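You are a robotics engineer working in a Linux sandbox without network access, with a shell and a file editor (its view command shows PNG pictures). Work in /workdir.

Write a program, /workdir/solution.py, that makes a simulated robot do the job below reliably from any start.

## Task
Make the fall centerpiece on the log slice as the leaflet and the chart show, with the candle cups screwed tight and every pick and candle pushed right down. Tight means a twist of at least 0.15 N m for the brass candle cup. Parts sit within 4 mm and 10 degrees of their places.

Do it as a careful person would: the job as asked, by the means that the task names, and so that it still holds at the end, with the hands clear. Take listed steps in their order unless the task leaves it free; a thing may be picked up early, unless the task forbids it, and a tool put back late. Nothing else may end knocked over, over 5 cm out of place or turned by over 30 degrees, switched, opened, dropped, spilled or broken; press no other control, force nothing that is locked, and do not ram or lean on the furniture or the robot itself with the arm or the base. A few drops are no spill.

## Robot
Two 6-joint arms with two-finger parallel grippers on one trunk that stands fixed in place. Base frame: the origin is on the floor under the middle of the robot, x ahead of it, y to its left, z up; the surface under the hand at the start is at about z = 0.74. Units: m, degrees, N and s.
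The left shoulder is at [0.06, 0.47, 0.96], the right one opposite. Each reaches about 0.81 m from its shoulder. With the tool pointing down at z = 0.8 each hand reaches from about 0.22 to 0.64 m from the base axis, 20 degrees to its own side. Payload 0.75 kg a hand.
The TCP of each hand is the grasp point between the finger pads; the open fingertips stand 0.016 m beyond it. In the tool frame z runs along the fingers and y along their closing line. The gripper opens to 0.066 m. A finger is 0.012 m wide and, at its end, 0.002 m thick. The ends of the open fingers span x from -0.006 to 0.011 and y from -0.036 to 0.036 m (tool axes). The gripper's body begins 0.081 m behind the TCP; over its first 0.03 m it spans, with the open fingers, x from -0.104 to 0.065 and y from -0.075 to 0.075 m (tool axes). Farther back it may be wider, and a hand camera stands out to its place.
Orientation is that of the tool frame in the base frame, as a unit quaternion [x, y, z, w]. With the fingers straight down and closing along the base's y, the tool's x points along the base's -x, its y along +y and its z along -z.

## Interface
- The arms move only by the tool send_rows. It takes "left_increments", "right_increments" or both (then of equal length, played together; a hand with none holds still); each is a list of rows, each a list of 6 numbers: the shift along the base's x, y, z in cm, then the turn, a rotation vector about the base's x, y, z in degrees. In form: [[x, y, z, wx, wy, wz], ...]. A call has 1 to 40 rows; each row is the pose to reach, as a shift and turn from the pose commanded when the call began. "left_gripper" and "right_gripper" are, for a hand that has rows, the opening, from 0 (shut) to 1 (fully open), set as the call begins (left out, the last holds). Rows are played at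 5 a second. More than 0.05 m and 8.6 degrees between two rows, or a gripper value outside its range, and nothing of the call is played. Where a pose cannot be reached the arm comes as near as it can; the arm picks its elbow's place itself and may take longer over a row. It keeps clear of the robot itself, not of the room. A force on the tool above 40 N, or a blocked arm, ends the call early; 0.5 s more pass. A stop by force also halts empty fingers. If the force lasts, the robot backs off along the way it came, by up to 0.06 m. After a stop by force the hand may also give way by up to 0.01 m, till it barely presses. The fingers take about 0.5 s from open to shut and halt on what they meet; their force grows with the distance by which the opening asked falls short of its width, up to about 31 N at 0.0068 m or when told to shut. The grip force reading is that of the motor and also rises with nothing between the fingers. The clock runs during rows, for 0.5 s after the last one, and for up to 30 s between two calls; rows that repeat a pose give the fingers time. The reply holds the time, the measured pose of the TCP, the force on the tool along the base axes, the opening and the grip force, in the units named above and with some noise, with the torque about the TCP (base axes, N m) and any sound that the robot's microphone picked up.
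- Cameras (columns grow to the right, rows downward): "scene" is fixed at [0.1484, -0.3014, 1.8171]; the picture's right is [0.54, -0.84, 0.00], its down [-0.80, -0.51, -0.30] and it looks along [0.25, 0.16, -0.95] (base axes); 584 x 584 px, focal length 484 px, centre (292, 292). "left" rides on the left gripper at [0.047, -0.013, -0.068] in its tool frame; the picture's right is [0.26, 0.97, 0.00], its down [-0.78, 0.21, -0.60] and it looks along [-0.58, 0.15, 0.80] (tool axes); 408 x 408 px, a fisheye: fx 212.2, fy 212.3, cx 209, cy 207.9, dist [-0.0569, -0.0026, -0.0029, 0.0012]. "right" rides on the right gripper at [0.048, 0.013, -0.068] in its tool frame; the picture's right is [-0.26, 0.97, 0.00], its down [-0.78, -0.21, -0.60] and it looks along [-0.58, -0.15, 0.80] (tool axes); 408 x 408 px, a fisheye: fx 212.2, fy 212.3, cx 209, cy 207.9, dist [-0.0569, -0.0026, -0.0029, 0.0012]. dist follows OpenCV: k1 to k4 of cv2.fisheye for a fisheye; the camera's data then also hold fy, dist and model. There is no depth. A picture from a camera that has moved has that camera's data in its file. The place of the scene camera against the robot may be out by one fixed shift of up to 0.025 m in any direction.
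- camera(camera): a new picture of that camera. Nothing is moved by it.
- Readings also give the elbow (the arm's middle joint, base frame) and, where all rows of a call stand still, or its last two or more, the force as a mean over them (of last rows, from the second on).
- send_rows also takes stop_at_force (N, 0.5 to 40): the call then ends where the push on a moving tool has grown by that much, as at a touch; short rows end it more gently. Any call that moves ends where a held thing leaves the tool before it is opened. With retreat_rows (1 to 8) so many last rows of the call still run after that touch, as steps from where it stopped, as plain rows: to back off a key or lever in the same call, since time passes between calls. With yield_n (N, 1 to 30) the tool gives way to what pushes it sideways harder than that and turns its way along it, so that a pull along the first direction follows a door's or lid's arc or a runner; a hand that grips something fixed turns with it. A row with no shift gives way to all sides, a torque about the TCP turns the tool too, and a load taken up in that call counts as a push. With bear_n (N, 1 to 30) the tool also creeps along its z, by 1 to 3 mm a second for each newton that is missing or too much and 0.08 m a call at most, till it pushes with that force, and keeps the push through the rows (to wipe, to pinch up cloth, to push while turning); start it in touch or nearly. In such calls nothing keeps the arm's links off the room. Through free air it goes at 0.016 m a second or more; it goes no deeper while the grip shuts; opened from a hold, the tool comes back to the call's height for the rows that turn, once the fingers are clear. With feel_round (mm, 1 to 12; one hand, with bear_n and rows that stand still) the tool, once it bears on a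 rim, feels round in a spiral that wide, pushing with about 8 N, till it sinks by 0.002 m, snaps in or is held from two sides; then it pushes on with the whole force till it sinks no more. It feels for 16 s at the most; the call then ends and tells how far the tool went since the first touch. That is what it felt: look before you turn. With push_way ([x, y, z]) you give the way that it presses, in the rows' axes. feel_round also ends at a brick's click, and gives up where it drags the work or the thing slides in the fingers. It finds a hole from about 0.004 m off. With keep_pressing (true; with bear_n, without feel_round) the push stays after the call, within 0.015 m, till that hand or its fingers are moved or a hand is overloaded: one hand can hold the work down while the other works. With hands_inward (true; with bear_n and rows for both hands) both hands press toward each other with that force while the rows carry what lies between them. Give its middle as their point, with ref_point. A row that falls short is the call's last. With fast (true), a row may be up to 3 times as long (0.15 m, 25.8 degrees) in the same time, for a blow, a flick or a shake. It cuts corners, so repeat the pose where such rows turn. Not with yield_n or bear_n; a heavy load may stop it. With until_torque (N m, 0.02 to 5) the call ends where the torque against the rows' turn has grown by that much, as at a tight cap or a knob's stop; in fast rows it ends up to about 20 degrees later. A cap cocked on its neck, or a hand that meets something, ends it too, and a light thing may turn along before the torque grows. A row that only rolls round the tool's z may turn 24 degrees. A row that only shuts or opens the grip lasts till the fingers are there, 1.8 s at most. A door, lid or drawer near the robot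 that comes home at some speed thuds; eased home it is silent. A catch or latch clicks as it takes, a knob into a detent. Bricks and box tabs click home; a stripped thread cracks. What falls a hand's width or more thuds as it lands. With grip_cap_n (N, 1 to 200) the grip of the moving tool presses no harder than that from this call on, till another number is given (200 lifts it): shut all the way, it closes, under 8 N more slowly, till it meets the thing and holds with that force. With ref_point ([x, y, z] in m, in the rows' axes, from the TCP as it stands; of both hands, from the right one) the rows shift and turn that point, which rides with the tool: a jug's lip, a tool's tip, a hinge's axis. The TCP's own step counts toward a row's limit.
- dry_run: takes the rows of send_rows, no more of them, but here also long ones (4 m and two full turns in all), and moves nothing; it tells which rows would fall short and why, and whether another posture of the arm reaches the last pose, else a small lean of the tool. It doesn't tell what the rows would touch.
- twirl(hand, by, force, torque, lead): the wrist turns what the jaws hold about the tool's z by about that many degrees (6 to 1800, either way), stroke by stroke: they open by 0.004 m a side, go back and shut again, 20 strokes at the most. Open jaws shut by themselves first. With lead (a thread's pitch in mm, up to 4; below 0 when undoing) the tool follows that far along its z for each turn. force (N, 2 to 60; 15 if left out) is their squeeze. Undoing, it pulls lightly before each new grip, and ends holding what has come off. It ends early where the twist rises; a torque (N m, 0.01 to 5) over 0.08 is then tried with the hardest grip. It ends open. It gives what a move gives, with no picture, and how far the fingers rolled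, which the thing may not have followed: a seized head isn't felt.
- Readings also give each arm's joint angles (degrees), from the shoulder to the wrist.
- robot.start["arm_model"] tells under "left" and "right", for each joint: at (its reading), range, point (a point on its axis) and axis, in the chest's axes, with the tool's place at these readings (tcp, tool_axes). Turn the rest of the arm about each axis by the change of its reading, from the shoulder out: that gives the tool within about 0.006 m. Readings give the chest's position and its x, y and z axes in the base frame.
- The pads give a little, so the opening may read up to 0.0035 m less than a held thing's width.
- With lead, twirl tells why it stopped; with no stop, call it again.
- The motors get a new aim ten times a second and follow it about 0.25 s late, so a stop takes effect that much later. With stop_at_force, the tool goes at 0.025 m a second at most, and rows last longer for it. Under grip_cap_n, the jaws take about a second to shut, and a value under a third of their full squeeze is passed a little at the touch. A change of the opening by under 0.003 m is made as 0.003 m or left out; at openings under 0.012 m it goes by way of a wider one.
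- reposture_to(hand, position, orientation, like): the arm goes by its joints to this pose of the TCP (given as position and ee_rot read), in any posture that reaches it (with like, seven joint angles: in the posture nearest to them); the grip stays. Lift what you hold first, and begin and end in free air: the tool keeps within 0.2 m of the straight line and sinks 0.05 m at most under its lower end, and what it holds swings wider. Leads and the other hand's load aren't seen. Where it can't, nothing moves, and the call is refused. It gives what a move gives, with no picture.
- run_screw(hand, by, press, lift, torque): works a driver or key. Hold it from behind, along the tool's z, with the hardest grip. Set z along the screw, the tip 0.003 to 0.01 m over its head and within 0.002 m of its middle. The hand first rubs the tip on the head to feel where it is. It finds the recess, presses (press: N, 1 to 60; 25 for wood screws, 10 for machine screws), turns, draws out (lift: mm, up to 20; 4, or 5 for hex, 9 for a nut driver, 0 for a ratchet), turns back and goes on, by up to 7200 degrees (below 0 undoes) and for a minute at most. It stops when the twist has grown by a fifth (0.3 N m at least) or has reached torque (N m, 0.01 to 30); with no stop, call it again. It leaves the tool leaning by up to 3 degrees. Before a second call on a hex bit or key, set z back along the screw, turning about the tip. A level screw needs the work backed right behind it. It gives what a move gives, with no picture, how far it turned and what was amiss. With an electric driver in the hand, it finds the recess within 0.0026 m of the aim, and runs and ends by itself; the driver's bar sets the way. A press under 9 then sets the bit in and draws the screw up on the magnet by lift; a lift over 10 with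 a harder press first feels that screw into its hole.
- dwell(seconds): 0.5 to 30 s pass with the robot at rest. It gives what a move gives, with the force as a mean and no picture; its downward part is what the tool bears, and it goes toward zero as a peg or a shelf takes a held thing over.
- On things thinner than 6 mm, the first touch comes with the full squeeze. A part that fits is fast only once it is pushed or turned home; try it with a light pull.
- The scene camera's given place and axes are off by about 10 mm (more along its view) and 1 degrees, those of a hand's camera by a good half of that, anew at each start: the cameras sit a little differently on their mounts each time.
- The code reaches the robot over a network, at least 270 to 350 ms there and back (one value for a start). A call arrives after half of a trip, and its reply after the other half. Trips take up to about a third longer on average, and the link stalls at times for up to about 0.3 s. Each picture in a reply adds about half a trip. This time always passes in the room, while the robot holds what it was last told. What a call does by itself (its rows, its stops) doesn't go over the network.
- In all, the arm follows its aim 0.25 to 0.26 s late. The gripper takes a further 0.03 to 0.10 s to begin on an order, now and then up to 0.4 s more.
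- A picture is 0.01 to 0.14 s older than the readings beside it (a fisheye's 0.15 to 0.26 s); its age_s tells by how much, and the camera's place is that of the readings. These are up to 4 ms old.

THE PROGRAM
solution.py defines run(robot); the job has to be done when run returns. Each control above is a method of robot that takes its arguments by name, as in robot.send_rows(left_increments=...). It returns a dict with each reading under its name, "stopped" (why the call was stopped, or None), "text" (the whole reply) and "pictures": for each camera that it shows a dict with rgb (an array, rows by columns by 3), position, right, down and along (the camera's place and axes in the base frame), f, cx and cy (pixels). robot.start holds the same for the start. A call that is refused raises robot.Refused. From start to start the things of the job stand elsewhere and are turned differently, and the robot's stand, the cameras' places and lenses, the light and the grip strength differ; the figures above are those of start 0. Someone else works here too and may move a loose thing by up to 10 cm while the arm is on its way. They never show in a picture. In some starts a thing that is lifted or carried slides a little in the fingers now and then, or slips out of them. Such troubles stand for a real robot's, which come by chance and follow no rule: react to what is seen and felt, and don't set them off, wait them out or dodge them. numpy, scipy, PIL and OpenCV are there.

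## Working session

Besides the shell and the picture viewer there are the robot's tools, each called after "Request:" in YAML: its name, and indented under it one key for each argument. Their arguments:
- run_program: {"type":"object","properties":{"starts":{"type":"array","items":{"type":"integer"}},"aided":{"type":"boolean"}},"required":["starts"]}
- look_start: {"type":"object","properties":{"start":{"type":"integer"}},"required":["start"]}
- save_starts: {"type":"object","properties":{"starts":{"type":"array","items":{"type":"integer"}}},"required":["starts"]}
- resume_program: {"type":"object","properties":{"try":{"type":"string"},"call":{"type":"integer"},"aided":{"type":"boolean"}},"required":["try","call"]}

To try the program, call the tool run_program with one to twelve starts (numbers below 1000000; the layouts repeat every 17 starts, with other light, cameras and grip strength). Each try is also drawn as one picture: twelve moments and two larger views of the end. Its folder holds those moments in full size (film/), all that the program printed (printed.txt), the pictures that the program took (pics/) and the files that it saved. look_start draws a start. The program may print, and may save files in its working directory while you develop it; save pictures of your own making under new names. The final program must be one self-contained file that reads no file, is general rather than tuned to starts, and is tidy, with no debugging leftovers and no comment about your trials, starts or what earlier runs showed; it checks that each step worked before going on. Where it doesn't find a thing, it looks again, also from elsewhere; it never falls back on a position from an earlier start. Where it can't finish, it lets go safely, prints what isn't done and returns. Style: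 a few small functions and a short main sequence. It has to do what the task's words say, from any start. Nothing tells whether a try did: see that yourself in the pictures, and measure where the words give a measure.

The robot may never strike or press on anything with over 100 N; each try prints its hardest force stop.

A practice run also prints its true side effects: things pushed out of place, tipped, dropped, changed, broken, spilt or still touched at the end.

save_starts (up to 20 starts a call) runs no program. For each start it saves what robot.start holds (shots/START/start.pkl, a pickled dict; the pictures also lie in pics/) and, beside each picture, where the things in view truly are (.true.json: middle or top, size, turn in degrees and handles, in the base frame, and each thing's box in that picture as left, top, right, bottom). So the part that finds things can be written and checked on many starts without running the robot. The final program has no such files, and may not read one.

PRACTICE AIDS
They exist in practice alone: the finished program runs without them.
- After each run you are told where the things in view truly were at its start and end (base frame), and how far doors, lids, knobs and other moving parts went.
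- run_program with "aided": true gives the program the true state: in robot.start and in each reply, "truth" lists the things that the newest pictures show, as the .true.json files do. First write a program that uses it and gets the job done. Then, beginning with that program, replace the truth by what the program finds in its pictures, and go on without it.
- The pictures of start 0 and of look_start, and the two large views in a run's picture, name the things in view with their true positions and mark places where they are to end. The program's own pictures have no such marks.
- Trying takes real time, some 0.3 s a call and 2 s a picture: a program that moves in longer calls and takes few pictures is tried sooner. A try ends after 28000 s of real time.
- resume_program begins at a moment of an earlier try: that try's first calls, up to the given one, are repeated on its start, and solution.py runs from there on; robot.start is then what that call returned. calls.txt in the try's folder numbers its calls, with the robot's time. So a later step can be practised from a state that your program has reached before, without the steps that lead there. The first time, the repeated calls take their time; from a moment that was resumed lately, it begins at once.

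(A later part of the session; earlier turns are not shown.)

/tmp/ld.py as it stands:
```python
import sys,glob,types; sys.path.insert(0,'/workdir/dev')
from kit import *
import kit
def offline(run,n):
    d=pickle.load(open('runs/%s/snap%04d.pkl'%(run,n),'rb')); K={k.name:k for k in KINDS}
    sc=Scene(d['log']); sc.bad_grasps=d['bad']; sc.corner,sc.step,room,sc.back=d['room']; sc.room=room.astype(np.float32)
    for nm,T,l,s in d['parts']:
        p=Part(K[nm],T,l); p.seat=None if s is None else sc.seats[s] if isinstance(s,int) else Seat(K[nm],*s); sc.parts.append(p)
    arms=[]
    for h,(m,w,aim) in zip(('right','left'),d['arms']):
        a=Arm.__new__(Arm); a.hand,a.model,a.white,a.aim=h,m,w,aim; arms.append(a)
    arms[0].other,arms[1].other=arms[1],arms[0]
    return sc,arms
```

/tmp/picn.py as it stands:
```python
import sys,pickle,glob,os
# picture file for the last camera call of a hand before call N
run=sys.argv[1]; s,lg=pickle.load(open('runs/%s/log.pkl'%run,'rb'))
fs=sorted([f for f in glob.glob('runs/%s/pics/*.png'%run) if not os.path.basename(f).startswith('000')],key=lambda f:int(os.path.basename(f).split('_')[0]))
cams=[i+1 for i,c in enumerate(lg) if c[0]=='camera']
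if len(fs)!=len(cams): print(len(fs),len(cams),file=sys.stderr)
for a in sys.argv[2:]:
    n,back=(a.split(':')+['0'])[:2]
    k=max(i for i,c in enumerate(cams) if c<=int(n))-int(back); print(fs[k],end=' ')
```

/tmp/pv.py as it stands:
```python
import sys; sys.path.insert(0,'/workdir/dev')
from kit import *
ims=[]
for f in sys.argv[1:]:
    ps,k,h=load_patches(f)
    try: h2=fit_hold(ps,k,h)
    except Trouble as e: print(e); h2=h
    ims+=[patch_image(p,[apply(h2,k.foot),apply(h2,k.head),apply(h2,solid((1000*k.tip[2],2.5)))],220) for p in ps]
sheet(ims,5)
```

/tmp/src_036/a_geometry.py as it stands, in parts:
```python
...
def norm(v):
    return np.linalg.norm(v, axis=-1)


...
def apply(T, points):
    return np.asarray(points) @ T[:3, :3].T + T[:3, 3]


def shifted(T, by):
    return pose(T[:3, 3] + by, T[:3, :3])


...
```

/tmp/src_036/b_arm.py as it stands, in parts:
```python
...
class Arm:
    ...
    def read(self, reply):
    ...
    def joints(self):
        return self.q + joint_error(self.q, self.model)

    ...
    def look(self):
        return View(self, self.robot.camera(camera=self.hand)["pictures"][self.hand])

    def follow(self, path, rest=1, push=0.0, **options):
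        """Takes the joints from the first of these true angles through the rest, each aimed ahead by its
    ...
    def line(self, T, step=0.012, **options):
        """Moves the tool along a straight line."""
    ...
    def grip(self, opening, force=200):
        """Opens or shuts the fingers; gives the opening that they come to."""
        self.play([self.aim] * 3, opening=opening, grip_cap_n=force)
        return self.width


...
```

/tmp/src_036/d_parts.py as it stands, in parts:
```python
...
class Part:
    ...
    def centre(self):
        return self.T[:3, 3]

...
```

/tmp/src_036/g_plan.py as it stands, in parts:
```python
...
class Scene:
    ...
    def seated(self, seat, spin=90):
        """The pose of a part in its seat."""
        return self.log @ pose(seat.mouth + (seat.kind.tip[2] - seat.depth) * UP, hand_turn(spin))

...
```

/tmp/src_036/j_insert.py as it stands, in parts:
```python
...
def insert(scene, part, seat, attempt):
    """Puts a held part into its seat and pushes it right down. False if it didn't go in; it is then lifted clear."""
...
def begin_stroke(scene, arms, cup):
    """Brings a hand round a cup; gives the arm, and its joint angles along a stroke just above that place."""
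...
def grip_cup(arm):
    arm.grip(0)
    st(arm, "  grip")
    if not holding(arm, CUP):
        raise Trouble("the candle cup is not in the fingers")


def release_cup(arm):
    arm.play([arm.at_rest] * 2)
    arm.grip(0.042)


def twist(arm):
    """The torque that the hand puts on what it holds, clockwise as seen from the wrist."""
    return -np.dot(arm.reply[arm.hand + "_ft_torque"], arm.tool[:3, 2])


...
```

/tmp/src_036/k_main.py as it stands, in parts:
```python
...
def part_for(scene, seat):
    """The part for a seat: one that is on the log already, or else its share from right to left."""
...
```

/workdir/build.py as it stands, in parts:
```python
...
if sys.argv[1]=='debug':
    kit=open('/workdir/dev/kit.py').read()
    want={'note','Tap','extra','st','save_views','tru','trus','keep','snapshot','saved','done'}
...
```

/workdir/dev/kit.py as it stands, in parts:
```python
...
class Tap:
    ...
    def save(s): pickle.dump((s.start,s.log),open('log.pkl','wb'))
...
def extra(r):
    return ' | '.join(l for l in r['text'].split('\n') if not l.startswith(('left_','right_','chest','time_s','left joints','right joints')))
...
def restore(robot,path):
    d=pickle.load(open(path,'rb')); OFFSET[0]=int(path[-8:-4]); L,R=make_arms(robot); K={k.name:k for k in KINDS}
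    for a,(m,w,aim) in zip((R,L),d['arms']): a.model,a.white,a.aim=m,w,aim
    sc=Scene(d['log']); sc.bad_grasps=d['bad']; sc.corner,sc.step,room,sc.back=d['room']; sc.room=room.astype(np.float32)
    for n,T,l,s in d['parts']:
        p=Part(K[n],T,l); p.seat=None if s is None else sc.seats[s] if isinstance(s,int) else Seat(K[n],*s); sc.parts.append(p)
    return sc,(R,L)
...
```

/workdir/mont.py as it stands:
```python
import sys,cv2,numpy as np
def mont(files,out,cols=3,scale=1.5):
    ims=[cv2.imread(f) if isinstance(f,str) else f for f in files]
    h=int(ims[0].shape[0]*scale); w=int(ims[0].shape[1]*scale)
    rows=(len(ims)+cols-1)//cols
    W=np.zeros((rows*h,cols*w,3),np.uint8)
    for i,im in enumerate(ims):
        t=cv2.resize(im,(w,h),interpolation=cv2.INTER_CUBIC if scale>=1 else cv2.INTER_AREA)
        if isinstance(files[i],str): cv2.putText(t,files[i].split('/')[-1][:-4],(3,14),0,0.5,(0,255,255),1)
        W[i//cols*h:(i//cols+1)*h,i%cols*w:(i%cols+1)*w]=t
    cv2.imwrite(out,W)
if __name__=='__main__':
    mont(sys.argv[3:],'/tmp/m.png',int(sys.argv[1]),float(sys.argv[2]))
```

View /tmp/m.png

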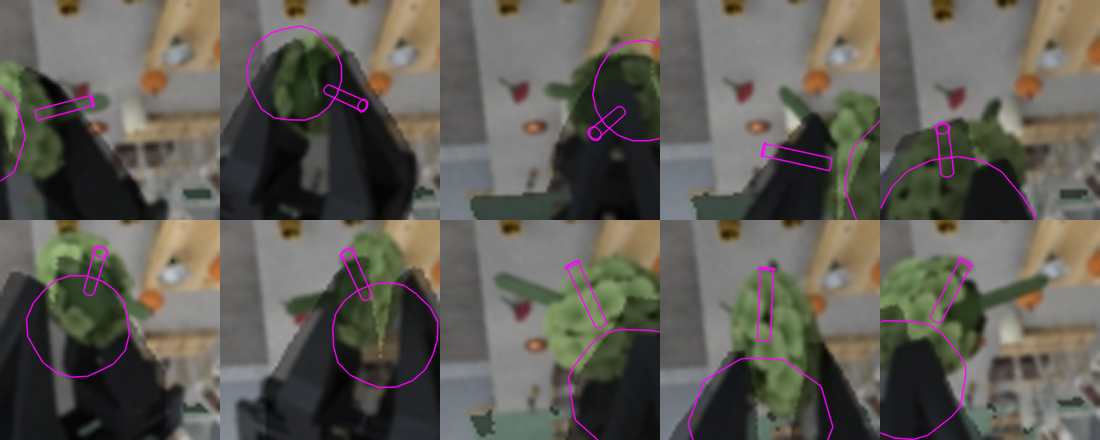

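```bash
cd /workdir && f(){ grep -n -B$3 "$2" runs/036_start$1/notes.txt | grep -v "slack" | sed -E 's/Tq \[[^]]*\]//; s/ +/ /g' | cut -c1-150; }; echo 123; f 123 "did not stay" 22; echo 124; f 124 "does not go" 48 | grep -v "poke\|holes"; echo 121; f 121 "met something" 6
```

```text
123
363- holes [3 9] [-0.5 0.2 -0.9]
364- poke [ -0.4 1.2 -15.1] p [440.4 -16.6 807.6] tilt 13.0 F [-2.2 3.6 0.1] w 0.0242 11.6 
365- pushed [ -0. 0.1 -18.6] p [440.5 -17.7 804. ] tilt 13.2 F [ 2.3 -3.5 11.6] w 0.0242 11.6 
366- there: likeness 0.96 change [1. 2.4 0.8]
367-plan hydrangea right [3.4 inf]
368- holes [12] [-0.2 0.2 0.4]
369- there: likeness 0.98 change [ 1.7 2.2 -0.1]
370- at part p [443.2 -15.3 801.5] tilt 15.5 F [-0.5 -0.9 0.8] w 0.0616 0.1 
371- gripped p [443.4 -16.2 800.1] tilt 15.4 F [0.1 1.4 4.2] w 0.0247 11.3 
372- lifted p [442.9 -16.6 833.7] tilt 15.0 F [ 0.4 2.2 -2.7] w 0.0242 11.8 
373- pre [-0.6 0.5 2.4] [-0.267 -0. 0.964]
375- hold: likeness 0.96 centre [0.9 0.7 1.2] tip [-11.4 1.7 46.6] axis [-0.261 0.022 0.965]
376- cost 2.1 least 1.8
377- holes [ 9 12] [ 0.9 -0.4 1.4]
378- poke [ 0.7 2.7 -1.2] p [ 570.1 -105.4 818.7] tilt 15.8 F [-0.3 0.6 5.6] w 0.0242 11.5 
379- poke [ 3.5 1.7 -2.4] p [ 572.8 -106.1 817.6] tilt 15.4 F [3. 3.1 6.4] w 0.0242 12.7 
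380- poke [ 0.8 3.3 -3.6] p [ 570.6 -104.3 816.3] tilt 15.1 F [4.1 3.7 5.2] w 0.0242 11.9 
381- poke [ 1. 1.7 -11.6] p [ 571. -105.4 808.4] tilt 14.4 F [6.9 6. 4.9] w 0.0242 11.8 
382- pushed [ 2.2 2.2 -27.3] p [ 572.5 -105.5 792.6] tilt 15.1 F [ 2.7 -0.2 9.2] w 0.0239 12.7 
383- there: likeness 0.94 change [-1.3 12.5 -1.9]
384- there: likeness 0.93 change [-4.8 11.2 -3.2]
385:TROUBLE the hydrangea did not stay in its place
124
233- pushed [ 0.5 0.6 -18.4] p [ 400.5 -133.6 799.6] tilt 6.3 F [ 0.5 1. 10.8] w 0.0216 13.2 
234- there: likeness 0.92 change [-0.4 -0.1 -0.2]
235- DONE red rose [ 401. -133. 794.] 
236-SNAP 1156 t=2520 cpu=52
237-plan red rose left [ inf 51.1 63.1 63.1 68.6]
238- there: likeness 0.92 change [ 1.1 -0.7 0. ]
239- at part p [193.7 397.8 758.4] tilt 24.8 F [-1.6 -0.4 1.7] w 0.0611 0.1 
240- gripped p [194.6 397.8 757.9] tilt 24.4 F [ 0.7 -0.1 2.1] w 0.0377 4.9 
241- lifted p [194.6 397.9 798.1] tilt 24.4 F [ 0.1 0.4 -2. ] w 0.0299 7.3 
242- pre [ 1.7 -0.9 3.6] [-0.876 -0.477 -0.076]
244- hold: likeness 0.90 centre [5. 6.4 1.5] tip [-28.5 -18.9 1.7] axis [-0.798 -0.603 0.003]
245- cost 332.8 least 0.0
246- regrip 0.4283458650658105 2.6716406864579767e-12
247- taker off [ 1.3 -0.4 -1.4] p [ 300.7 -18.4 1005.4] tilt 53.1 F [-1.1 -3. 4.5] w 0.0187 1.5 
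248- taker missed p [ 295.1 -15.3 1000.1] tilt 52.8 F [1.1 1.3 1.3] w 0.0 18.5 
250- hold: likeness 0.16 centre [10. 11.4 1.2] tip [-25.1 -11.2 -3.2] axis [-0.837 -0.538 -0.103]
251- cost 332.8 least 0.0
252- regrip 0.4283458650658105 2.6716406864579767e-12
253- taker off [-0.7 -1. 1.3] p [ 300.7 -13.3 1006.2] tilt 53.4 F [0.9 2.9 2.1] w 0.0185 0.1 
254- taker missed p [ 300.8 -14. 1006.5] tilt 53.3 F [-0.7 2.6 0.1] w 0.0 18.6 
256- hold: likeness 0.16 centre [10.3 9.5 1.8] tip [-22.8 -14.8 -6.8] axis [-0.789 -0.579 -0.204]
257- cost 332.8 least 0.0
258- regrip 0.4283458650658105 2.6716406864579767e-12
259- taker off [-0.8 -0.9 0.8] p [ 298.7 -15. 1005.5] tilt 53.4 F [ 0.7 0.9 -0.8] w 0.0185 0.0 
260- taker missed p [ 298.8 -14.3 1006.6] tilt 53.5 F [0.5 1.5 0.2] w 0.0 18.6 
262- hold: likeness -0.00 centre [9. 8.2 0.9] tip [-24.7 -14.1 -10.7] axis [-0.802 -0.53 -0.275]
263- cost 332.8 least 0.0
264- regrip 0.4283458650658105 2.6716406864579767e-12
265- taker off [-1.1 0.2 1. ] p [ 297.8 -15.9 1004.6] tilt 53.2 F [-2.1 -2.7 1.2] w 0.0185 0.1 
266- taker missed p [ 297. -14.4 1005.5] tilt 53.5 F [-1.8 -2.2 0.7] w 0.0 18.7 
268- hold: likeness -0.00 centre [9.7 9. 1.5] tip [-24.7 -13. -8.4] axis [-0.818 -0.525 -0.235]
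269- cost 332.8 least 0.0
270- regrip 0.4283458650658105 2.6716406864579767e-12
271- taker off [-1.2 -0.9 1. ] p [ 300.9 -14.1 1006.3] tilt 53.4 F [ 1. 1.3 -0.7] w 0.0177 0.1 
272- taker missed p [ 301.1 -13.2 1006.2] tilt 53.6 F [1.5 3.6 0.7] w 0.0 20.6 
274- hold: likeness 0.00 centre [ 7.3 6.8 -0.4] tip [-24.6 -16.3 -14.9] axis [-0.76 -0.55 -0.345]
275- cost 332.8 least 0.0
276- regrip 0.4283458650658105 2.6716406864579767e-12
277- taker off [-0.8 -1.3 0.7] p [ 298.5 -15.8 1007.1] tilt 53.2 F [ 0.7 1.8 -0.7] w 0.0185 0.2 
278- taker missed p [ 297.7 -15.5 1006.7] tilt 53.1 F [ 1.5 2.1 -1.7] w 0.0 18.9 
279:TROUBLE the red rose does not go into its place
121
141- creep [0.26 0.3 0.31 0.28 0.29 0.33 0.31 0.38] p [315.9 -82.2 794.5] tilt 0.0 F [-1.4 -0.4 4.2] w 0.0272 28.1 
142- DONE candle cup [317. -82. 795.] 
143-SNAP 852 t=1798 cpu=33
144-plan sign left [inf 7.3]
145- there: likeness 0.62 change [-1.5 0.3 0.2]
146- met p [474.6 170.4 805.8] tilt 25.4 F [-3.3 1.3 8.2] w 0.0236 0.0 
147:TROUBLE the fingers met something beside the sign
```

```bash
cd /workdir && grep -c "hold: like" <(head -244 runs/036_start124/notes.txt); n=$(head -244 runs/036_start124/notes.txt | grep -c "hold: like"); python3 /tmp/pv.py runs/036_start124/patch$(printf %02d $n).pkl runs/036_start124/patch$(printf %02d $((n+1))).pkl; cat /tmp/pk.py | head -30; python3 - <<'E'
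import re,glob,collections,numpy as np
d=collections.defaultdict(list)
for f in glob.glob('/workdir/runs/036_*/notes.txt'):
    for l in open(f):
        if l.startswith('plan'): k=' '.join(l.split('[')[0].split()[1:]).replace(' left','').replace(' right','').replace(' halt','')
        m=re.match(r'\s*pushed \[(.*?)\]',l)
        if m: d[k].append(float(m.group(1).split()[2]))
for k,v in d.items(): print(k,len(v),np.sort(v)[[0,1,2,len(v)//2,-3,-2,-1]])
E
```

```text
10
   slack 2.5 mm
  hold: likeness 0.90 centre [5.  6.4 1.5] tip [-28.5 -18.9   1.7] axis [-0.798 -0.603  0.003]
   slack 2.5 mm
  hold: likeness 0.16 centre [10.  11.4  1.2] tip [-25.1 -11.2  -3.2] axis [-0.837 -0.538 -0.103]
import sys,re
L=open('runs/%s/notes.txt'%sys.argv[1]).read().split('\n'); out=''
for i in range(int(sys.argv[2]),int(sys.argv[3])):
    l=L[i]; n=[float(x) for x in re.findall(r'-?\d+\.?\d*',l)]
    if l.startswith('  poke'): out+=' (%.1f %.1f %.1f F%d)'%(*n[:3],n[9])
    elif l.startswith(('  hold','  holes','  slack','   slack','  pre')): out+='\n'+re.sub(r'\s+',' ',l)
print(out)
candle cup 30 [-6.8 -6.4 -6.3 -4.2 -3.3 -2.6 -2.5]
sign 13 [-19.6 -19.2 -19.2 -18.1 -10.7  -9.   -8. ]
pumpkin 43 [-21.8 -21.7 -21.3 -18.6 -12.2 -10.6  -4.1]
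red rose 21 [-26.9 -21.9 -21.2 -19.1 -18.  -17.  -16.8]
white rose 16 [-21.1 -20.7 -20.6 -18.8 -18.2 -18.  -17.5]
hydrangea 22 [-27.3 -25.2 -23.  -18.8 -17.4 -17.3 -17. ]
pine cone 17 [-27.6 -21.7 -21.4 -18.4 -17.5 -14.   -7.7]
candle 24 [-22.5 -22.  -21.9 -20.5 -19.3 -18.8 -18.8]
```

View /tmp/m.png

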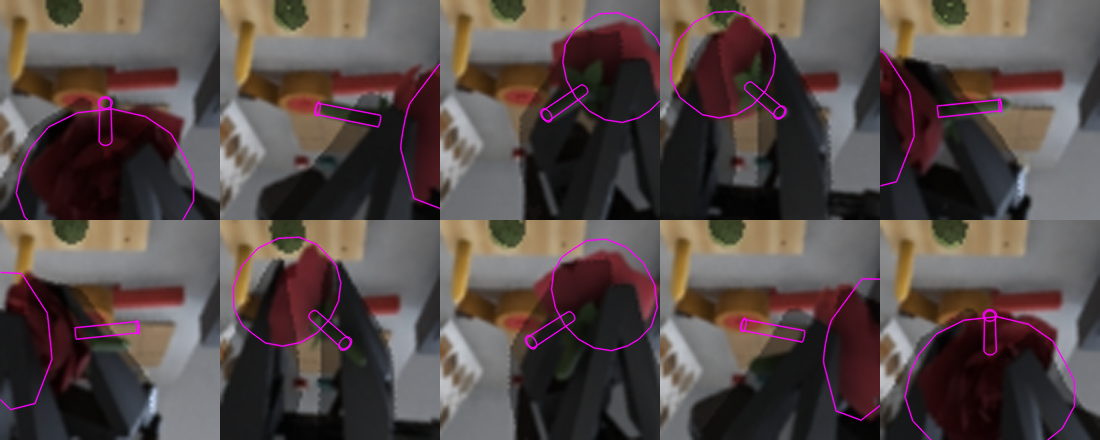

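```bash
cd /workdir && python3 - <<'E'
import re,glob,numpy as np
first=[];cnt=[]
for f in sorted(glob.glob('/workdir/runs/036_*/notes.txt')):
    P=[]
    for l in open(f):
        if l.startswith('plan'): k=l.split('[')[0][5:].strip()
        m=re.match(r'\s*poke \[(.*?)\]',l)
        if m: P.append([float(x) for x in m.group(1).split()])
        elif P:
            if 'cup' not in k:
                first.append(P[0]); cnt.append(len(P))
                if len(P)>3: print(f[-13:-10],k,' '.join('(%.1f %.1f %.0f)'%tuple(p) for p in P[:7]),len(P))
            P=[]
first=np.array(first); print(np.bincount(cnt)); m=first[:,2]>-5; print(m.sum(),np.abs(first[m,:2]).mean(0),np.abs(first[~m,:2]).mean(0))
E
grep -n -A22 "plan candle left\|plan candle right" runs/036_start116/notes.txt | grep -v "slack\|survey\|SNAP" | sed -E 's/Tq \[[^]]*\]//; s/ +/ /g' | cut -c1-140 | tail -32
```

```text
116 pumpkin left (1.6 -1.4 1) (2.6 -1.9 0) (-0.6 1.4 -0) (-0.7 -2.2 -0) (3.1 -0.7 -0) (-2.0 0.4 -1) (1.0 -3.4 -1) 10
116 pine cone left (2.3 -0.3 -2) (3.9 -2.4 -2) (0.6 0.9 -3) (1.9 -3.5 -4) (5.4 -1.5 -10) 5
116 candle left (2.5 -3.9 2) (1.3 -3.5 1) (1.3 0.1 2) (0.2 -4.0 1) (2.4 -2.6 1) (-0.2 -2.2 0) (0.6 -5.2 -1) 11
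119 sign left (-0.1 -1.2 -5) (0.2 -2.4 -1) (1.5 -0.3 1) (-1.7 -0.9 0) (2.5 -2.6 1) (0.7 1.2 1) (-0.1 -1.7 -6) 7
119 sign left (0.2 -0.6 -4) (0.2 -1.2 -6) (0.3 -1.2 -4) (-0.3 1.0 -5) (-0.7 -2.6 1) (2.0 1.5 1) (-2.4 -1.0 2) 9
120 pine cone right (1.5 0.3 -1) (-0.5 -1.6 -1) (3.0 0.4 -1) (-2.4 -0.8 -2) (1.6 -1.7 -2) (0.4 1.4 -12) 6
123 hydrangea right (0.7 2.7 -1) (3.5 1.7 -2) (0.8 3.3 -4) (1.0 1.7 -12) 4
123 candle right (0.2 1.3 0) (2.3 -0.1 0) (0.9 2.6 0) (0.3 -1.1 0) (4.5 0.5 -0) (-1.4 1.8 0) (1.2 -2.2 0) 11
[  0 135   7   8   1   1   1   1   0   1   1   2]
22 [1.12272727 1.18181818] [0.42205882 0.35882353]
639- gripped p [ 615.6 -367.3 825.5] tilt 0.4 F [0.9 0. 2.4] w 0.0197 21.1 
640- lifted p [ 615.1 -367.8 861.2] tilt 1.2 F [-0.4 -0.5 -3.3] w 0.0197 20.7 
641- pre [-0.1 1.2 0. ] [0. 0.003 1. ]
643- hold: likeness 0.99 centre [-0.1 -0.5 -4.1] tip [ 0. 2.6 74.8] axis [0.001 0.039 0.999]
644- cost 0.3 least 0.0
645- cup 0.9863337852479529 [-0.5239 0.0199 0. ]
646- poke [ 1. -0. -11.6] p [ 433.5 -117.6 868.2] tilt 2.3 F [ 0.2 -2.7 2.5] w 0.0194 21.2 
647- pushed [ 1.9 1.2 -19.3] p [ 434.3 -117.1 860.5] tilt 2.9 F [-1.5 -4.5 17. ] w 0.0197 21.1 
648- there: likeness 0.82 change [0.1 0.2 0. ]
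649- DONE candle [ 432. -117. 864.] 
651:plan candle left [inf 4.2]
652- there: likeness 0.89 change [-0.2 -0.1 -0. ]
653- at part p [613.4 294.6 827.5] tilt 20.9 F [-1.1 0.4 0.2] w 0.0371 0.2 
654- gripped p [612.9 294.6 827.3] tilt 20.8 F [-2.6 0.2 1.6] w 0.0191 20.9 
655- lifted p [611.1 295.1 869.9] tilt 21.1 F [ 0.1 0.1 -1.7] w 0.0191 21.0 
656- pre [-0.3 0.7 0.7] [ 0.357 -0.011 0.934]
658- hold: likeness 0.95 centre [-0.7 -1.2 0.8] tip [26.8 0.4 74.8] axis [0.348 0.02 0.937]
659- cost 2.0 least 2.1
660- cup 0.909218897322729 [ 1.1245 -2.7451 0. ]
661- poke [ 2.5 -3.9 1.5] p [433.8 -48.8 885.9] tilt 21.3 F [ 4.4 -3.8 7.2] w 0.0191 21.4 
662- poke [ 1.3 -3.5 1.3] p [433.1 -48.9 885.8] tilt 20.9 F [ 2.6 -2.8 7.2] w 0.0191 21.7 
663- poke [1.3 0.1 1.5] p [433.4 -46.6 886. ] tilt 20.0 F [ 2.3 -3.4 5.5] w 0.0191 21.2 
664- poke [ 0.2 -4. 1.3] p [432.5 -50. 885.8] tilt 20.5 F [ 3. -4.8 6.7] w 0.0191 20.9 
665- poke [ 2.4 -2.6 0.6] p [434.4 -49.4 885.1] tilt 20.0 F [ 0.8 -1.4 5.5] w 0.0191 21.1 
666- poke [-0.2 -2.2 0.1] p [432.8 -49.4 884.6] tilt 19.6 F [ 4.9 -4.9 5.8] w 0.0191 21.3 
667- poke [ 0.6 -5.2 -1. ] p [433.1 -51.9 883.5] tilt 20.0 F [ 2.2 -5.7 6. ] w 0.0191 21.1 
668- poke [ 2.4 -0.4 0.7] p [435.1 -48.8 885.1] tilt 18.8 F [ 3.4 -3. 5.1] w 0.0191 20.8 
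669- poke [-2.4 -2.9 0.2] p [431.6 -50.7 884.6] tilt 19.1 F [ 4.2 -3.5 5.6] w 0.0191 20.7 
670- poke [ 3.3 -2.4 -0.1] p [435.8 -50.4 884.3] tilt 19.0 F [ 3.9 -4.4 5.2] w 0.0191 20.9 
671- poke [-1. 0.9 -0.5] p [433.2 -48.4 883.9] tilt 18.0 F [ 3.2 -5.6 5.3] w 0.0191 21.1 
672-TROUBLE the way is out of reach
673- log 4 [ 66.258 -107.0129]
```

```bash
cd /workdir && sed -n 650p runs/036_start116/notes.txt; cat > /tmp/tr.py <<'E'
exec(open('/tmp/ld.py').read())
run,snapn,hand,a,b=sys.argv[1],int(sys.argv[2]),sys.argv[3],int(sys.argv[4]),int(sys.argv[5]); tip=np.array(eval(sys.argv[6]))/1000; ref=np.array(eval(sys.argv[7]))
sc,arms=offline(run,snapn); arm=arms[hand=='left']; s,lg=pickle.load(open('runs/%s/log.pkl'%run,'rb'))
for i in range(a,b):
    n,k,r=lg[i-1]
    if n=='camera': print(i,'camera'); continue
    if hand+'_increments' not in k: continue
    arm.read(r); print(i,len(k[hand+'_increments']),(1000*apply(arm.tool,tip)-ref).round(1),arm.force,np.degrees(arm.q).round(1))
E
python3 - <<'E'
import pickle
s,lg=pickle.load(open('/workdir/runs/036_start116/log.pkl','rb'))
import re
n=int(open('/workdir/runs/036_start116/notes.txt').read().split('\n')[649].split()[1])
print([i+1 for i in range(n,n+120) if lg[i][0]=='camera'][:12])
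E
```

```text
SNAP 3348 t=6502 cpu=157
[3353, 3370, 3372, 3374, 3376, 3378, 3380, 3385]
```

```bash
cd /workdir && python3 /tmp/tr.py 036_start116 3348 left 3384 3404 "(26.8,0.4,74.8)" "(431,-45,805)"; python3 mont.py 1 1.6 $(python3 /tmp/picn.py 036_start116 3385)
```

```text
3384 9 [ 1.8 -1.7 44.1] [ 1.4 -3.   1.1] [-50.8  55.7  27.  -11.5  78.1  32.8]
3385 camera
3386 6 [ 1.8 -1.  22.5] [ 4.4 -7.1 -0.4] [-50.9  55.3  31.7 -11.4  74.2  33.5]
3387 4 [ 1.1 -0.9 14.1] [ 5.4 -5.7 -0.2] [-50.9  55.   34.1 -11.5  72.3  33.9]
3388 3 [ 0.6 -1.  14.3] [ 1.6 -0.5 -1.6] [-50.9  54.8  34.3 -11.5  72.2  34. ]
3389 3 [ 1.  -2.  15.1] [ 0.8 -2.5 -0.3] [-51.   54.6  34.7 -11.5  71.7  33.9]
3390 3 [ 1.2 -4.4 15.3] [ 2.8 -3.5  0.4] [-51.   54.8  34.2 -11.8  71.6  34. ]
3391 3 [-0.9 -1.8  7.3] [ 4.3 -6.6 -1. ] [-51.   54.6  36.1 -11.9  70.6  34.3]
3392 3 [-0.5 -2.  10.2] [-2.   2.  -1.5] [-51.   54.5  35.7 -11.8  71.   34.3]
3393 3 [-0.4 -2.2 10.7] [-1.2  1.7 -1.4] [-51.   54.6  35.4 -11.8  71.1  34.3]
3394 3 [ 1.6 -2.9  7.4] [ 4.7 -6.1 -0.5] [-51.   54.6  36.2 -11.5  70.   34.2]
3395 3 [ 0.5 -2.4  2.8] [ 4.4 -4.3 -0.3] [-51.   54.6  37.1 -11.7  69.3  34.4]
3396 3 [-0.5 -2.4  4.6] [-1.   2.9 -1.4] [-51.   54.5  36.9 -11.9  69.7  34.6]
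3397 3 [ 0.7 -2.7  5.2] [-1.1  0.9 -0.9] [-51.   54.5  36.7 -11.7  69.7  34.6]
3398 3 [ 1.  -3.3  3.8] [ 2.1 -2.4  0. ] [-51.   54.5  37.1 -11.9  69.2  34.8]
3399 3 [ 1.6 -3.3  2.1] [ 3.5 -3.6  0. ] [-51.   54.5  37.3 -11.8  68.8  34.7]
3400 3 [ 1.9 -3.7  1.8] [ 3.4 -4.9  3.2] [-51.   54.2  38.  -11.7  68.2  34.7]
3401 3 [ 0.4 -2.2  1.5] [0.3 0.  0.3] [-51.   54.3  37.8 -11.8  68.8  35. ]
3402 3 [ 0.6 -2.4  1.6] [ 1.5 -0.4  0.2] [-51.   54.4  37.6 -11.9  68.9  35.1]
3403 3 [ 1.1 -1.4  1.6] [-3.7  4.   0.6] [-51.   54.1  38.2 -11.6  68.6  35.2]
```

View /tmp/m.png

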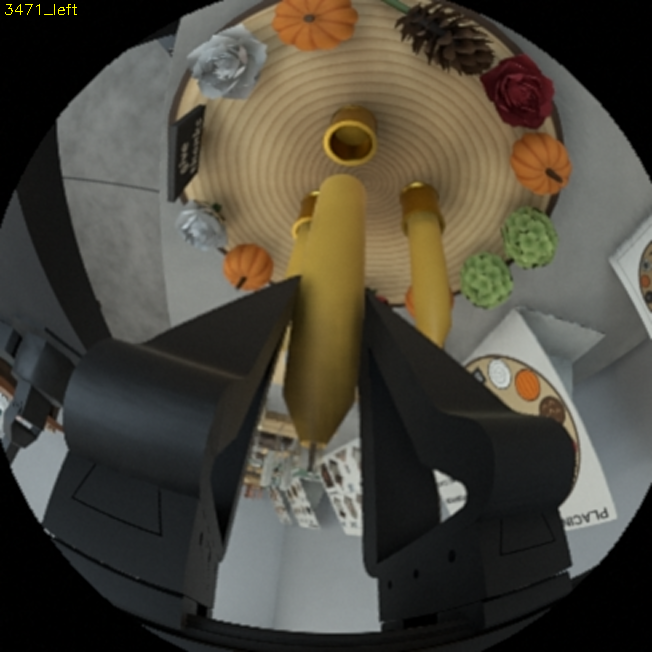

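```bash
cd /workdir && cat > /tmp/pq.py <<'E'
import re,glob,sys,pickle,numpy as np
rows=[]
for run in sorted(sum([glob.glob('/workdir/runs/%s_*'%r) for r in sys.argv[1:]],[])):
    s,lg=pickle.load(open(run+'/log.pkl','rb')); P=[]; idx={}
    for i,(n,k,r) in enumerate(lg):
        for h in ('left','right'):
            if h+'_increments' in k: idx[(h,tuple(r[h+'_force']),tuple(r[h+'_ft_torque']))]=i
    for l in open(run+'/notes.txt'):
        if l.startswith('plan'): k=l.split('[')[0][5:].strip(); h='left' if 'left' in k else 'right'
        m=re.match(r'\s*poke \[(.*?)\].*F \[(.*?)\] Tq \[(.*?)\]',l)
        if m: P.append(([float(x) for x in m.group(1).split()],tuple(float(x) for x in m.group(2).split()),tuple(float(x) for x in m.group(3).split(','))))
        elif P:
            i=idx.get((h,)+P[0][1:])
            if 'cup' not in k and 'sign' not in k and i: q=lg[i][2][h+'_joint angles']; rows.append((q[3],q[5],len(P),np.hypot(*P[0][0][:2])))
            P=[]
R=np.array(rows)
for a,b in ((0,42),(42,50),(50,60),(60,75),(75,100),(100,170)):
    m=(R[:,0]>=a)&(R[:,0]<b); print('elbow',a,b,'n',m.sum(),'missed first',(R[m,2]>1).sum(),'pokes',np.sort(R[m,2])[-6:].astype(int),'off %.1f'%R[m,3].mean())
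print(R[:3])
E
python3 /tmp/pq.py 036 033
```

```text
elbow 0 42 n 61 missed first 9 pokes [ 3  3  3  3  4 11] off 1.0
elbow 42 50 n 34 missed first 5 pokes [1 2 2 3 3 5] off 0.8
elbow 50 60 n 32 missed first 3 pokes [ 1  1  1  2  3 10] off 0.9
elbow 60 75 n 31 missed first 2 pokes [1 1 1 1 2 3] off 0.7
elbow 75 100 n 53 missed first 3 pokes [ 1  1  1  2  6 11] off 0.7
elbow 100 170 n 30 missed first 2 pokes [1 1 1 1 2 3] off 0.6
[[ 76.5         63.           1.           0.76157731]
 [ 50.4         66.2          1.           0.31622777]
 [115.2         37.9          1.           0.31622777]]
```

```bash
cd /workdir && g(){ grep -v "slack\|survey\|SNAP\|at part\|gripped\|lifted" | sed -E 's/ p \[.*F / F /; s/Tq \[[^]]*\]//; s/ +/ /g' | cut -c1-100; }; n=$(grep -n "plan candle right" runs/036_start123/notes.txt | grep -v cup | cut -d: -f1 | tr '\n' ' '); echo $n; awk '/plan candle (right|left)/{p=1} p' runs/036_start123/notes.txt | g | grep -B6 -A18 -m1 "poke \[ *0.2 *1.3"; echo; g < runs/036_start116/notes.txt | grep -B5 -A12 -m1 "poke \[ *1.6 *-1.4"
```

```text
517 533
plan candle right [ 0. inf]
 there: likeness 0.78 change [-0.7 0.2 0. ]
 pre [-0.2 0.4 -0.1] [0. 0.017 1. ]
 hold: likeness 0.99 centre [-1. -0.7 1. ] tip [-0.7 2.5 80. ] axis [0.004 0.04 0.999]
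 cost 0.3 least 0.0
 cup 0.9683517856097846 [-0.9467 0.4872 0. ]
 poke [0.2 1.3 0.1] F [-1.6 -0.3 6.2] w 0.0195 22.3 
 poke [ 2.3 -0.1 0.2] F [ 0.4 -0.8 5.9] w 0.0195 23.0 
 poke [0.9 2.6 0.5] F [2.7 0.8 6.7] w 0.0195 23.0 
 poke [ 0.3 -1.1 0.2] F [-0.1 -0.1 5.7] w 0.0195 22.8 
 poke [ 4.5 0.5 -0.3] F [0.3 0.2 6.2] w 0.0195 22.1 
 poke [-1.4 1.8 0.3] F [ 1.8 -0.6 6.3] w 0.0195 22.6 
 poke [ 1.2 -2.2 0.4] F [0.9 0.6 5.2] w 0.0195 22.9 
 poke [2.4 3.4 0.6] F [-2.1 -1.6 6.7] w 0.0195 23.0 
 poke [-0.3 0.5 0.1] F [1.4 2. 6.5] w 0.0195 22.9 
 poke [ 3.7 -0.5 -0.2] F [ 0.5 -0.3 5.2] w 0.0195 22.6 
 poke [-0.1 3.4 0.2] F [ 1.6 -0.9 6.2] w 0.0195 22.6 
 hold: likeness 0.99 centre [1. 0.1 0.9] tip [-9.7 0.2 79.1] axis [-0.135 0.001 0.991]
 cost 0.8 least 0.0
 cup 0.9850954134026803 [ 0.7197 -0.0996 0. ]
 poke [ 0.4 0.3 -12.4] F [-0.6 -0.5 0.8] w 0.0195 22.6 
 pushed [ 1.8 1.2 -21.9] F [-1. -1.9 19.8] w 0.0195 22.1 
OUT OF REACH right hand out of reach, approached as far as the arm can: row 1 (row 1: the arm can't 
 there: likeness 0.73 change [-0.3 -0.9 -0. ]
 DONE candle [ 434. -175. 864.] 

 there: likeness 0.96 change [-0.3 -0.7 0.3]
 pre [0.4 0.3 2.2] [-0.001 0.008 1. ]
 hold: likeness 0.96 centre [ 1.1 -0.3 1.3] tip [-0. 0.5 41.3] axis [-0.028 0.019 0.999]
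 cost 0.2 least 0.0
 holes [ 1 7 8 9 10] [-0.9 -0.6 1.6]
 poke [ 1.6 -1.4 0.6] F [ 1.5 -3.1 8.1] w 0.0394 17.3 
 poke [ 2.6 -1.9 0.3] F [ 1.6 -0.7 7. ] w 0.0394 17.3 
 poke [-0.6 1.4 -0.1] F [0.6 0.2 5.7] w 0.0391 20.9 
 poke [-0.7 -2.2 -0.2] F [-1.1 0.1 7.3] w 0.0389 20.9 
 poke [ 3.1 -0.7 -0.4] F [-0.6 1.9 5.7] w 0.0389 20.1 
 poke [-2. 0.4 -0.6] F [-0.9 0.5 6.4] w 0.0389 20.4 
 poke [ 1. -3.4 -0.7] F [-0.8 1.1 5.2] w 0.0389 20.3 
 poke [ 2.5 1.4 -1.3] F [-0.3 0.7 5.2] w 0.0386 19.5 
 poke [-2. -1.4 -1.9] F [-0.7 2.3 6. ] w 0.0386 19.6 
 poke [ 4.7 -3.1 -2.4] F [-1.1 1.6 5.5] w 0.0383 19.8 
 pushed [ 7.5 -5.1 -4.1] F [ 3. -4.8 9.6] w 0.0383 19.2 
 hold: likeness 0.94 centre [-0.3 0.1 -1. ] tip [-15.1 4.8 35.8] axis [-0.37 0.12 0.921]
 cost 6.1 least 0.0
```

```bash
cd /workdir && cat > /tmp/sl.py <<'E'
import re,glob,sys,numpy as np
for run in sorted(sum([glob.glob('/workdir/runs/%s_*'%r) for r in sys.argv[1:]],[])):
    pre=None; out=''
    for l in open(run+'/notes.txt'):
        V=[np.array([float(x) for x in g.split()]) for g in re.findall(r'\[([-\d\.e ]+)\]',l)]
        if l.startswith('plan'): k=l.split('[')[0][5:].strip().replace(' left','L').replace(' right','R')
        if l.startswith('  pre'): pre=V
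        if l.startswith('  hold') and pre:
            d=V[0]-pre[0]; a=np.degrees(np.arccos(min(1,V[2]@pre[1])))
            if pre[1][2]>0.7 and (abs(d[0])>4 or abs(d[2])>4.5 or a>9): out+=' %s(%.0f,%.0f,%.0fd)'%(k,d[0],d[2],a)
            pre=None
        if l.startswith('TROUBLE') and ('not where' in l or 'not in the' in l or 'come up' in l): out+=' <%s>'%l[12:].strip()
    print(run[-12:],out[:330])
E
python3 /tmp/sl.py 033 036; grep -h "heard" runs/036_*/notes.txt | wc -l
```

```text
033_start103 
033_start104 
033_start105  <candle cup is not in the fingers>
033_start106  candle cupR(5,2,0d) <candle is not where it was> candleR(3,-6,1d) candleL(-1,-11,4d) <candle is not where it was> <candle is not where it was> <candle is not where it was> <candle is not where it was> <candle is not where it was> <candle is not where it was>
033_start107  <candle cup is not where it was> pumpkinL(0,-5,3d)
033_start108  <red rose is not in the fingers> red roseL halt(-0,-1,13d) red roseR(-1,-4,15d) candleL(-1,-7,1d) candleL(2,-6,0d)
033_start109  red roseR(-1,0,12d)
033_start110  signL(5,-4,3d) pumpkinL(1,-5,0d) candleL(-1,-9,2d) candleL(0,-10,1d)
033_start112  <candle cup is not in the fingers> <candle cup is not where it was> <candle cup is not where it was> <candle cup is not where it was> <candle cup is not where it was> <candle cup is not where it was> <candle cup is not where it was>
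033_start113  <pumpkin is not where it was>
036_start114  <red rose is not where it was> red roseL(-6,-10,72d)
036_start116 
036_start118  pumpkinL(1,-6,6d) candleL(13,10,3d) candleL(-2,-5,2d)
036_start119 
036_start120  candle cupR(2,12,3d) pumpkinL(1,-5,3d) red roseL(-2,-4,9d)
036_start121  pine coneL(3,-5,2d)
036_start123  candle cupR(5,2,1d) signL(-2,-0,9d)
036_start124 
036_start129  pumpkinR(-1,-6,3d) pumpkinR(0,-5,4d) red roseL(-14,-2,76d) <red rose is not in the fingers>
036_start130  white roseL(-1,5,1d) candleR(-0,-5,0d)
0
```

```bash
cd /workdir && sed -n 40,46p runs/036_start116/notes.txt | cut -c1-150; ls runs/036_start116/snap* | head -3; grep -n "creep" runs/036_start*/notes.txt | grep -v start116 | sed -E 's/ p \[.* w / w /; s/runs.036_start//; s/notes.txt:[0-9]*: *creep//; s/ +/ /g' | awk '{printf "%s | ", $0} NR%2==0{print ""}' | cut -c1-200 | head -22; python3 - <<'E'
import pickle,glob
for f in sorted(glob.glob('/workdir/runs/0[12]*/log.pkl'))[::-1]:
    s,lg=pickle.load(open(f,'rb'))[:2]
    T=[t for c in lg for t in (c[2].get('truth') or []) if 'cup' in t['name']]
    if T: print(f,T[-1]); break
E
```

```text
  grip p [497.1 -74.5 794.9] tilt 0.4 F [-4.7 -3.9 -0.3] Tq [0.25, -0.04, 0.01] w 0.0273 20.5 
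  stroke to 1026 twist 0.06 p [497.7 -73.9 794.5] tilt 0.2 F [-2.1 -1.8  1. ] Tq [0.04, -0.08, 0.06] w 0.0273 21.0 
  grip p [497.5 -74.2 798.6] tilt 0.2 F [0.7 0.2 4.5] Tq [0.02, 0.06, 0.03] w 0.0275 21.2 
   [381 stopped: stopped in row 10 (right hand): the torque grew by the amount asked; the commanded pose is now the measured one]
  stroke to 1080 twist -0.11 p [497.4 -74.1 798.7] tilt 0.1 F [-3.4 -3.  -3.2] Tq [0.05, -0.04, -0.11] w 0.0275 21.2 stopped in row 10 (right hand): t
  screw right 20 0.00011459665254114654
  holes [ 1  2  3  4  6  9 10 12] [ 0.3 -0.3 -2.1]
runs/036_start116/snap0161.pkl
runs/036_start116/snap0544.pkl
runs/036_start116/snap0733.pkl
114/ [0.22 0.19 0.3 0.26 0.23 0.21 0.26 0.31] w 0.0266 32.9  | 114/ [0.2 0.2 0.25 0.26 0.25 0.26 0.29 0.32] w 0.0266 33.3  | 
114/ [0.12 0.15 0.2 0.18 0.22 0.3 0.32 0.27] w 0.0274 32.5  | 118/ [0.17 0.11 0.15 0.2 0.24 0.24 0.18 0.26] w 0.0268 32.5  | 
118/ [0.22 0.19 0.2 0.23 0.29 0.3 0.34 0.33] w 0.0276 32.6  | 118/ [ 0.22 0.27 0.28 0.26 0.22 0.19 -0.06 0.14] w 0.0268 33.5  | 
119/ [0.19 0.22 0.23 0.26 0.25 0.31 0.28 0.26] w 0.027 32.9  | 119/ [0.17 0.06 0.11 0.2 0.25 0.23 0.29 0.29] w 0.0267 32.2  | 
119/ [0.16 0.01 0.1 0.13 0.16 0.17 0.2 0.25] w 0.0267 30.2  | 119/ [0.2 0.22 0.17 0.11 0.03 0.08 0.16 0.22] w 0.0267 33.0  | 
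120/ [0.23 0.19 0.2 0.31 0.26 0.32 0.27 0.32] w 0.0273 29.8  | 120/ [0.18 0.18 0.22 0.24 0.25 0.24 0.31 0.3 ] w 0.0273 28.6  | 
120/ [ 0.13 0.08 0.12 -0.01 0.09 0.18 0.18 0.3 ] w 0.0269 29.3  | 120/ [0.18 0.12 0.14 0.11 0.06 0.09 0.15 0.15] w 0.0269 29.1  | 
120/ [0.23 0.15 0.16 0.1 0.11 0. 0.1 0.2 ] w 0.0269 28.6  | 120/ [0.21 0.14 0.18 0.12 0.11 0.02 0.04 0.16] w 0.0269 28.9  | 
120/ [0.15 0.13 0.09 0.01 0.04 0.17 0.19 0.28] w 0.0269 29.3  | 120/ [0.12 0.17 0.08 0.09 0.08 0.18 0.2 0.3 ] w 0.0269 27.4  | 
121/ [0.17 0.19 0.13 0.14 0.26 0.27 0.21 0.21] w 0.0272 27.8  | 121/ [0.26 0.23 0.19 0.23 0.19 0.1 0.09 0.03] w 0.027 27.9  | 
121/ [0.26 0.3 0.31 0.28 0.29 0.33 0.31 0.38] w 0.0272 28.1  | 123/ [0.27 0.21 0.2 0.14 0.17 0.02 0.03 0.17] w 0.0268 33.1  | 
123/ [0.17 0.2 0.25 0.25 0.27 0.29 0.3 0.33] w 0.0268 33.4  | 123/ [0.27 0.28 0.25 0.27 0.29 0.34 0.33 0.26] w 0.027 33.3  | 
124/ [0.13 0.02 0.11 0.18 0.19 0.21 0.3 0.27] w 0.0268 24.9  | 124/ [0.21 0.22 0.2 0.19 0.16 0.21 0.25 0.26] w 0.027 25.3  | 
124/ [0.14 0.18 0.13 0.13 0.09 0.01 0.13 0.23] w 0.0268 26.2  | 124/ [0.26 0.26 0.19 0.17 0.14 0.16 0.12 0.14] w 0.0273 26.0  | 
129/ [0.16 0.26 0.19 0.24 0.31 0.33 0.41 0.34] w 0.0273 32.6  | 129/ [0.26 0.27 0.24 0.29 0.34 0.32 0.26 0.31] w 0.0267 33.3  | 
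129/ [0.21 0.2 0.22 0.27 0.29 0.28 0.3 0.32] w 0.027 33.0  | 130/ [0.2 0.24 0.27 0.22 0.27 0.27 0.3 0.35] w 0.0274 32.9  | 
130/ [0.26 0.18 0.01 0.23 0.31 0.29 0.29 0.31] w 0.0267 31.2  | 130/ [0.24 0.27 0.25 0.27 0.26 0.25 0.26 0.3 ] w 0.0271 33.0  | 
```

```bash
cd /workdir && cat > solution.py <<'E'
import sys,os; sys.path.insert(0,'/workdir/dev')
from kit import *
import kit,traceback
def run(robot):
    robot=Tap(robot)
    sc,arms=restore(robot,'/workdir/runs/036_start116/snap0161.pkl')
    for a in arms: a.aim=a.at_rest
    seat=sc.seats[0]; cup=part_for(sc,seat); cup.seat=seat; cup.T=sc.seated(seat); cup.T=shifted(cup.T, UP * (LOG_Z + CUP.tip[2] - cup.centre[2]))
    arm=arms[0]
    def turn_of():
        arm.look(); c=[t for t in robot.truth if 'cup' in t['name'] and norm(np.subtract(t['centre'],cup.centre))<0.02]
        l=[t for t in robot.truth if 'log' in t['name']]
        return c[0] if c else [t['name'] for t in robot.truth], l[0] if l else None
    try:
        release_cup(arm); arm.line(shifted(arm.tool,0.04*UP),step=0.006)
        print(turn_of())
        for thr in (0.12,0.15,0.17,0.19,0.21,0.24):
            arm,path=begin_stroke(sc,arms,cup); grip_cup(arm); q0=arm.joints[5]
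            fine=np.linspace(path[0],path[8],25)
            free=arm.follow(arm.joints+fine-path[0],push=3,until_torque=thr)
            a=np.degrees(arm.joints[5]-q0); release_cup(arm); arm.line(shifted(arm.tool,0.04*UP),step=0.006)
            c,l=turn_of(); print(thr,'free' if free else 'stop','%.0f'%a,c.get('turn') if isinstance(c,dict) else None,l and l.get('turn'))
        arm,path=begin_stroke(sc,arms,cup); grip_cup(arm); tw=[]
        creep=arm.joints+np.outer(np.arange(41)/4,path[1]-path[0])
        for step in zip(creep,creep[1:]): arm.follow(step); tw.append('%.0f/%.0f'%(100*twist(arm),1e4*arm.width-250))
        print(' '.join(tw)); release_cup(arm); arm.line(shifted(arm.tool,0.04*UP),step=0.006)
        for tq in (0.15,0.2):
            arm,path=begin_stroke(sc,arms,cup)
            r=robot.twirl(hand=arm.hand,by=90,force=60,torque=tq); print(extra(r)[:400])
            for a in arms: a.read(r); a.aim=a.at_rest
            arm.grip(0.042); arm.line(shifted(arm.tool,0.04*UP),step=0.006); c,l=turn_of(); print(c.get('turn') if isinstance(c,dict) else None)
    except Exception: print(traceback.format_exc()[-600:])
    robot.save()
E
```

```text
(no output)
```

Request:
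resume_program:
  try: "036_start116"
  call: 381
  aided: true

```text
start 116: the program ran to its end; ended at 1112 s after 176 calls; force stops 0; side effects: none; picture: runs/038_start116/film.png
truly, at the start (base frame, m): drilled log slice middle [0.461, -0.077, 0.76], turned -89.0 degrees; green hydrangea pick middle [0.55, -0.298, 0.783], turned -90.0 degrees; orange pumpkin pick middle [0.55, -0.37, 0.782], turned -43.0 degrees; red rose pick middle [0.613, -0.575, 0.753], turned -119.0 degrees; pine cone pick middle [0.477, -0.296, 0.787], turned 51.0 degrees; orange pumpkin pick middle [0.475, -0.493, 0.774], turned -123.0 degrees; white rose pick middle [0.48, -0.371, 0.777], turned 145.0 degrees; white rose pick middle [0.444, 0.152, 0.769], turned -89.0 degrees; orange pumpkin pick middle [0.549, 0.368, 0.774], turned 15.0 degrees; pine cone pick middle [0.55, 0.147, 0.787], turned -74.0 degrees; red rose pick middle [0.363, 0.342, 0.753], turned 53.0 degrees; orange pumpkin pick middle [0.425, 0.22, 0.774], turned 28.0 degrees; green hydrangea pick middle [0.55, 0.22, 0.783], turned 67.0 degrees; little chalk sign middle [0.621, 0.22, 0.782], turned -90.0 degrees; yellow taper candle middle [0.622, -0.37, 0.807], turned -90.0 degrees; yellow taper candle middle [0.622, 0.148, 0.807], turned -90.0 degrees
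truly, at the end (base frame, m): drilled log slice middle [0.459, -0.081, 0.76], turned -90.0 degrees; green hydrangea pick middle [0.55, -0.298, 0.783], turned -90.0 degrees; orange pumpkin pick middle [0.55, -0.37, 0.782], turned -43.0 degrees; red rose pick middle [0.613, -0.575, 0.753], turned -119.0 degrees; pine cone pick middle [0.477, -0.296, 0.787], turned 51.0 degrees; orange pumpkin pick middle [0.475, -0.493, 0.774], turned -123.0 degrees; white rose pick middle [0.48, -0.371, 0.777], turned 145.0 degrees; white rose pick middle [0.444, 0.152, 0.769], turned -89.0 degrees; orange pumpkin pick middle [0.549, 0.368, 0.774], turned 15.0 degrees; pine cone pick middle [0.55, 0.147, 0.787], turned -74.0 degrees; red rose pick middle [0.363, 0.342, 0.753], turned 53.0 degrees; orange pumpkin pick middle [0.425, 0.22, 0.774], turned 28.0 degrees; green hydrangea pick middle [0.55, 0.22, 0.783], turned 67.0 degrees; little chalk sign middle [0.621, 0.22, 0.782], turned -90.0 degrees; yellow taper candle middle [0.622, -0.37, 0.807], turned -90.0 degrees; yellow taper candle middle [0.622, 0.148, 0.807], turned -90.0 degrees
(['drilled log slice', 'green hydrangea pick', 'orange pumpkin pick', 'red rose pick', 'pine cone pick', 'orange pumpkin pick', 'white rose pick', 'white rose pick', 'orange pumpkin pick', 'pine cone pick', 'red rose pick', 'orange pumpkin pick', 'green hydrangea pick', 'little chalk sign', 'yellow taper candle', 'yellow taper candle'], {'name': 'drilled log slice', 'centre': [0.461, -0.077, 0.76], 'size': [0.299, 0.299, 0.04], 'yaw': -89.0, 'tilt': 0, 'foot_top_z': [0.74, 0.78]})
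0.12 stop 20 None None
0.15 stop 18 None None
0.17 stop 18 None None
0.19 stop 31 None None
0.21 free 48 None None
0.24 free 47 None None
20/23 20/23 21/23 23/23 24/23 21/23 20/23 26/23 25/23 12/23 14/20 12/20 9/17 18/17 2/17 -0/20 6/20 8/20 8/20 9/20 16/20 24/20 27/20 24/23 23/23 28/23 21/23 25/23 6/23 7/20 13/20 10/17 11/17 15/14 13/14 14/11 21/11 16/11 6/8 15/8
fingers rolled: 59.0 | strokes: 1 | stopped: the grip shut on nothing
None
fingers rolled: 6.0 | strokes: 2 | stopped: the twist at the wrist rose to the torque asked for
None
```

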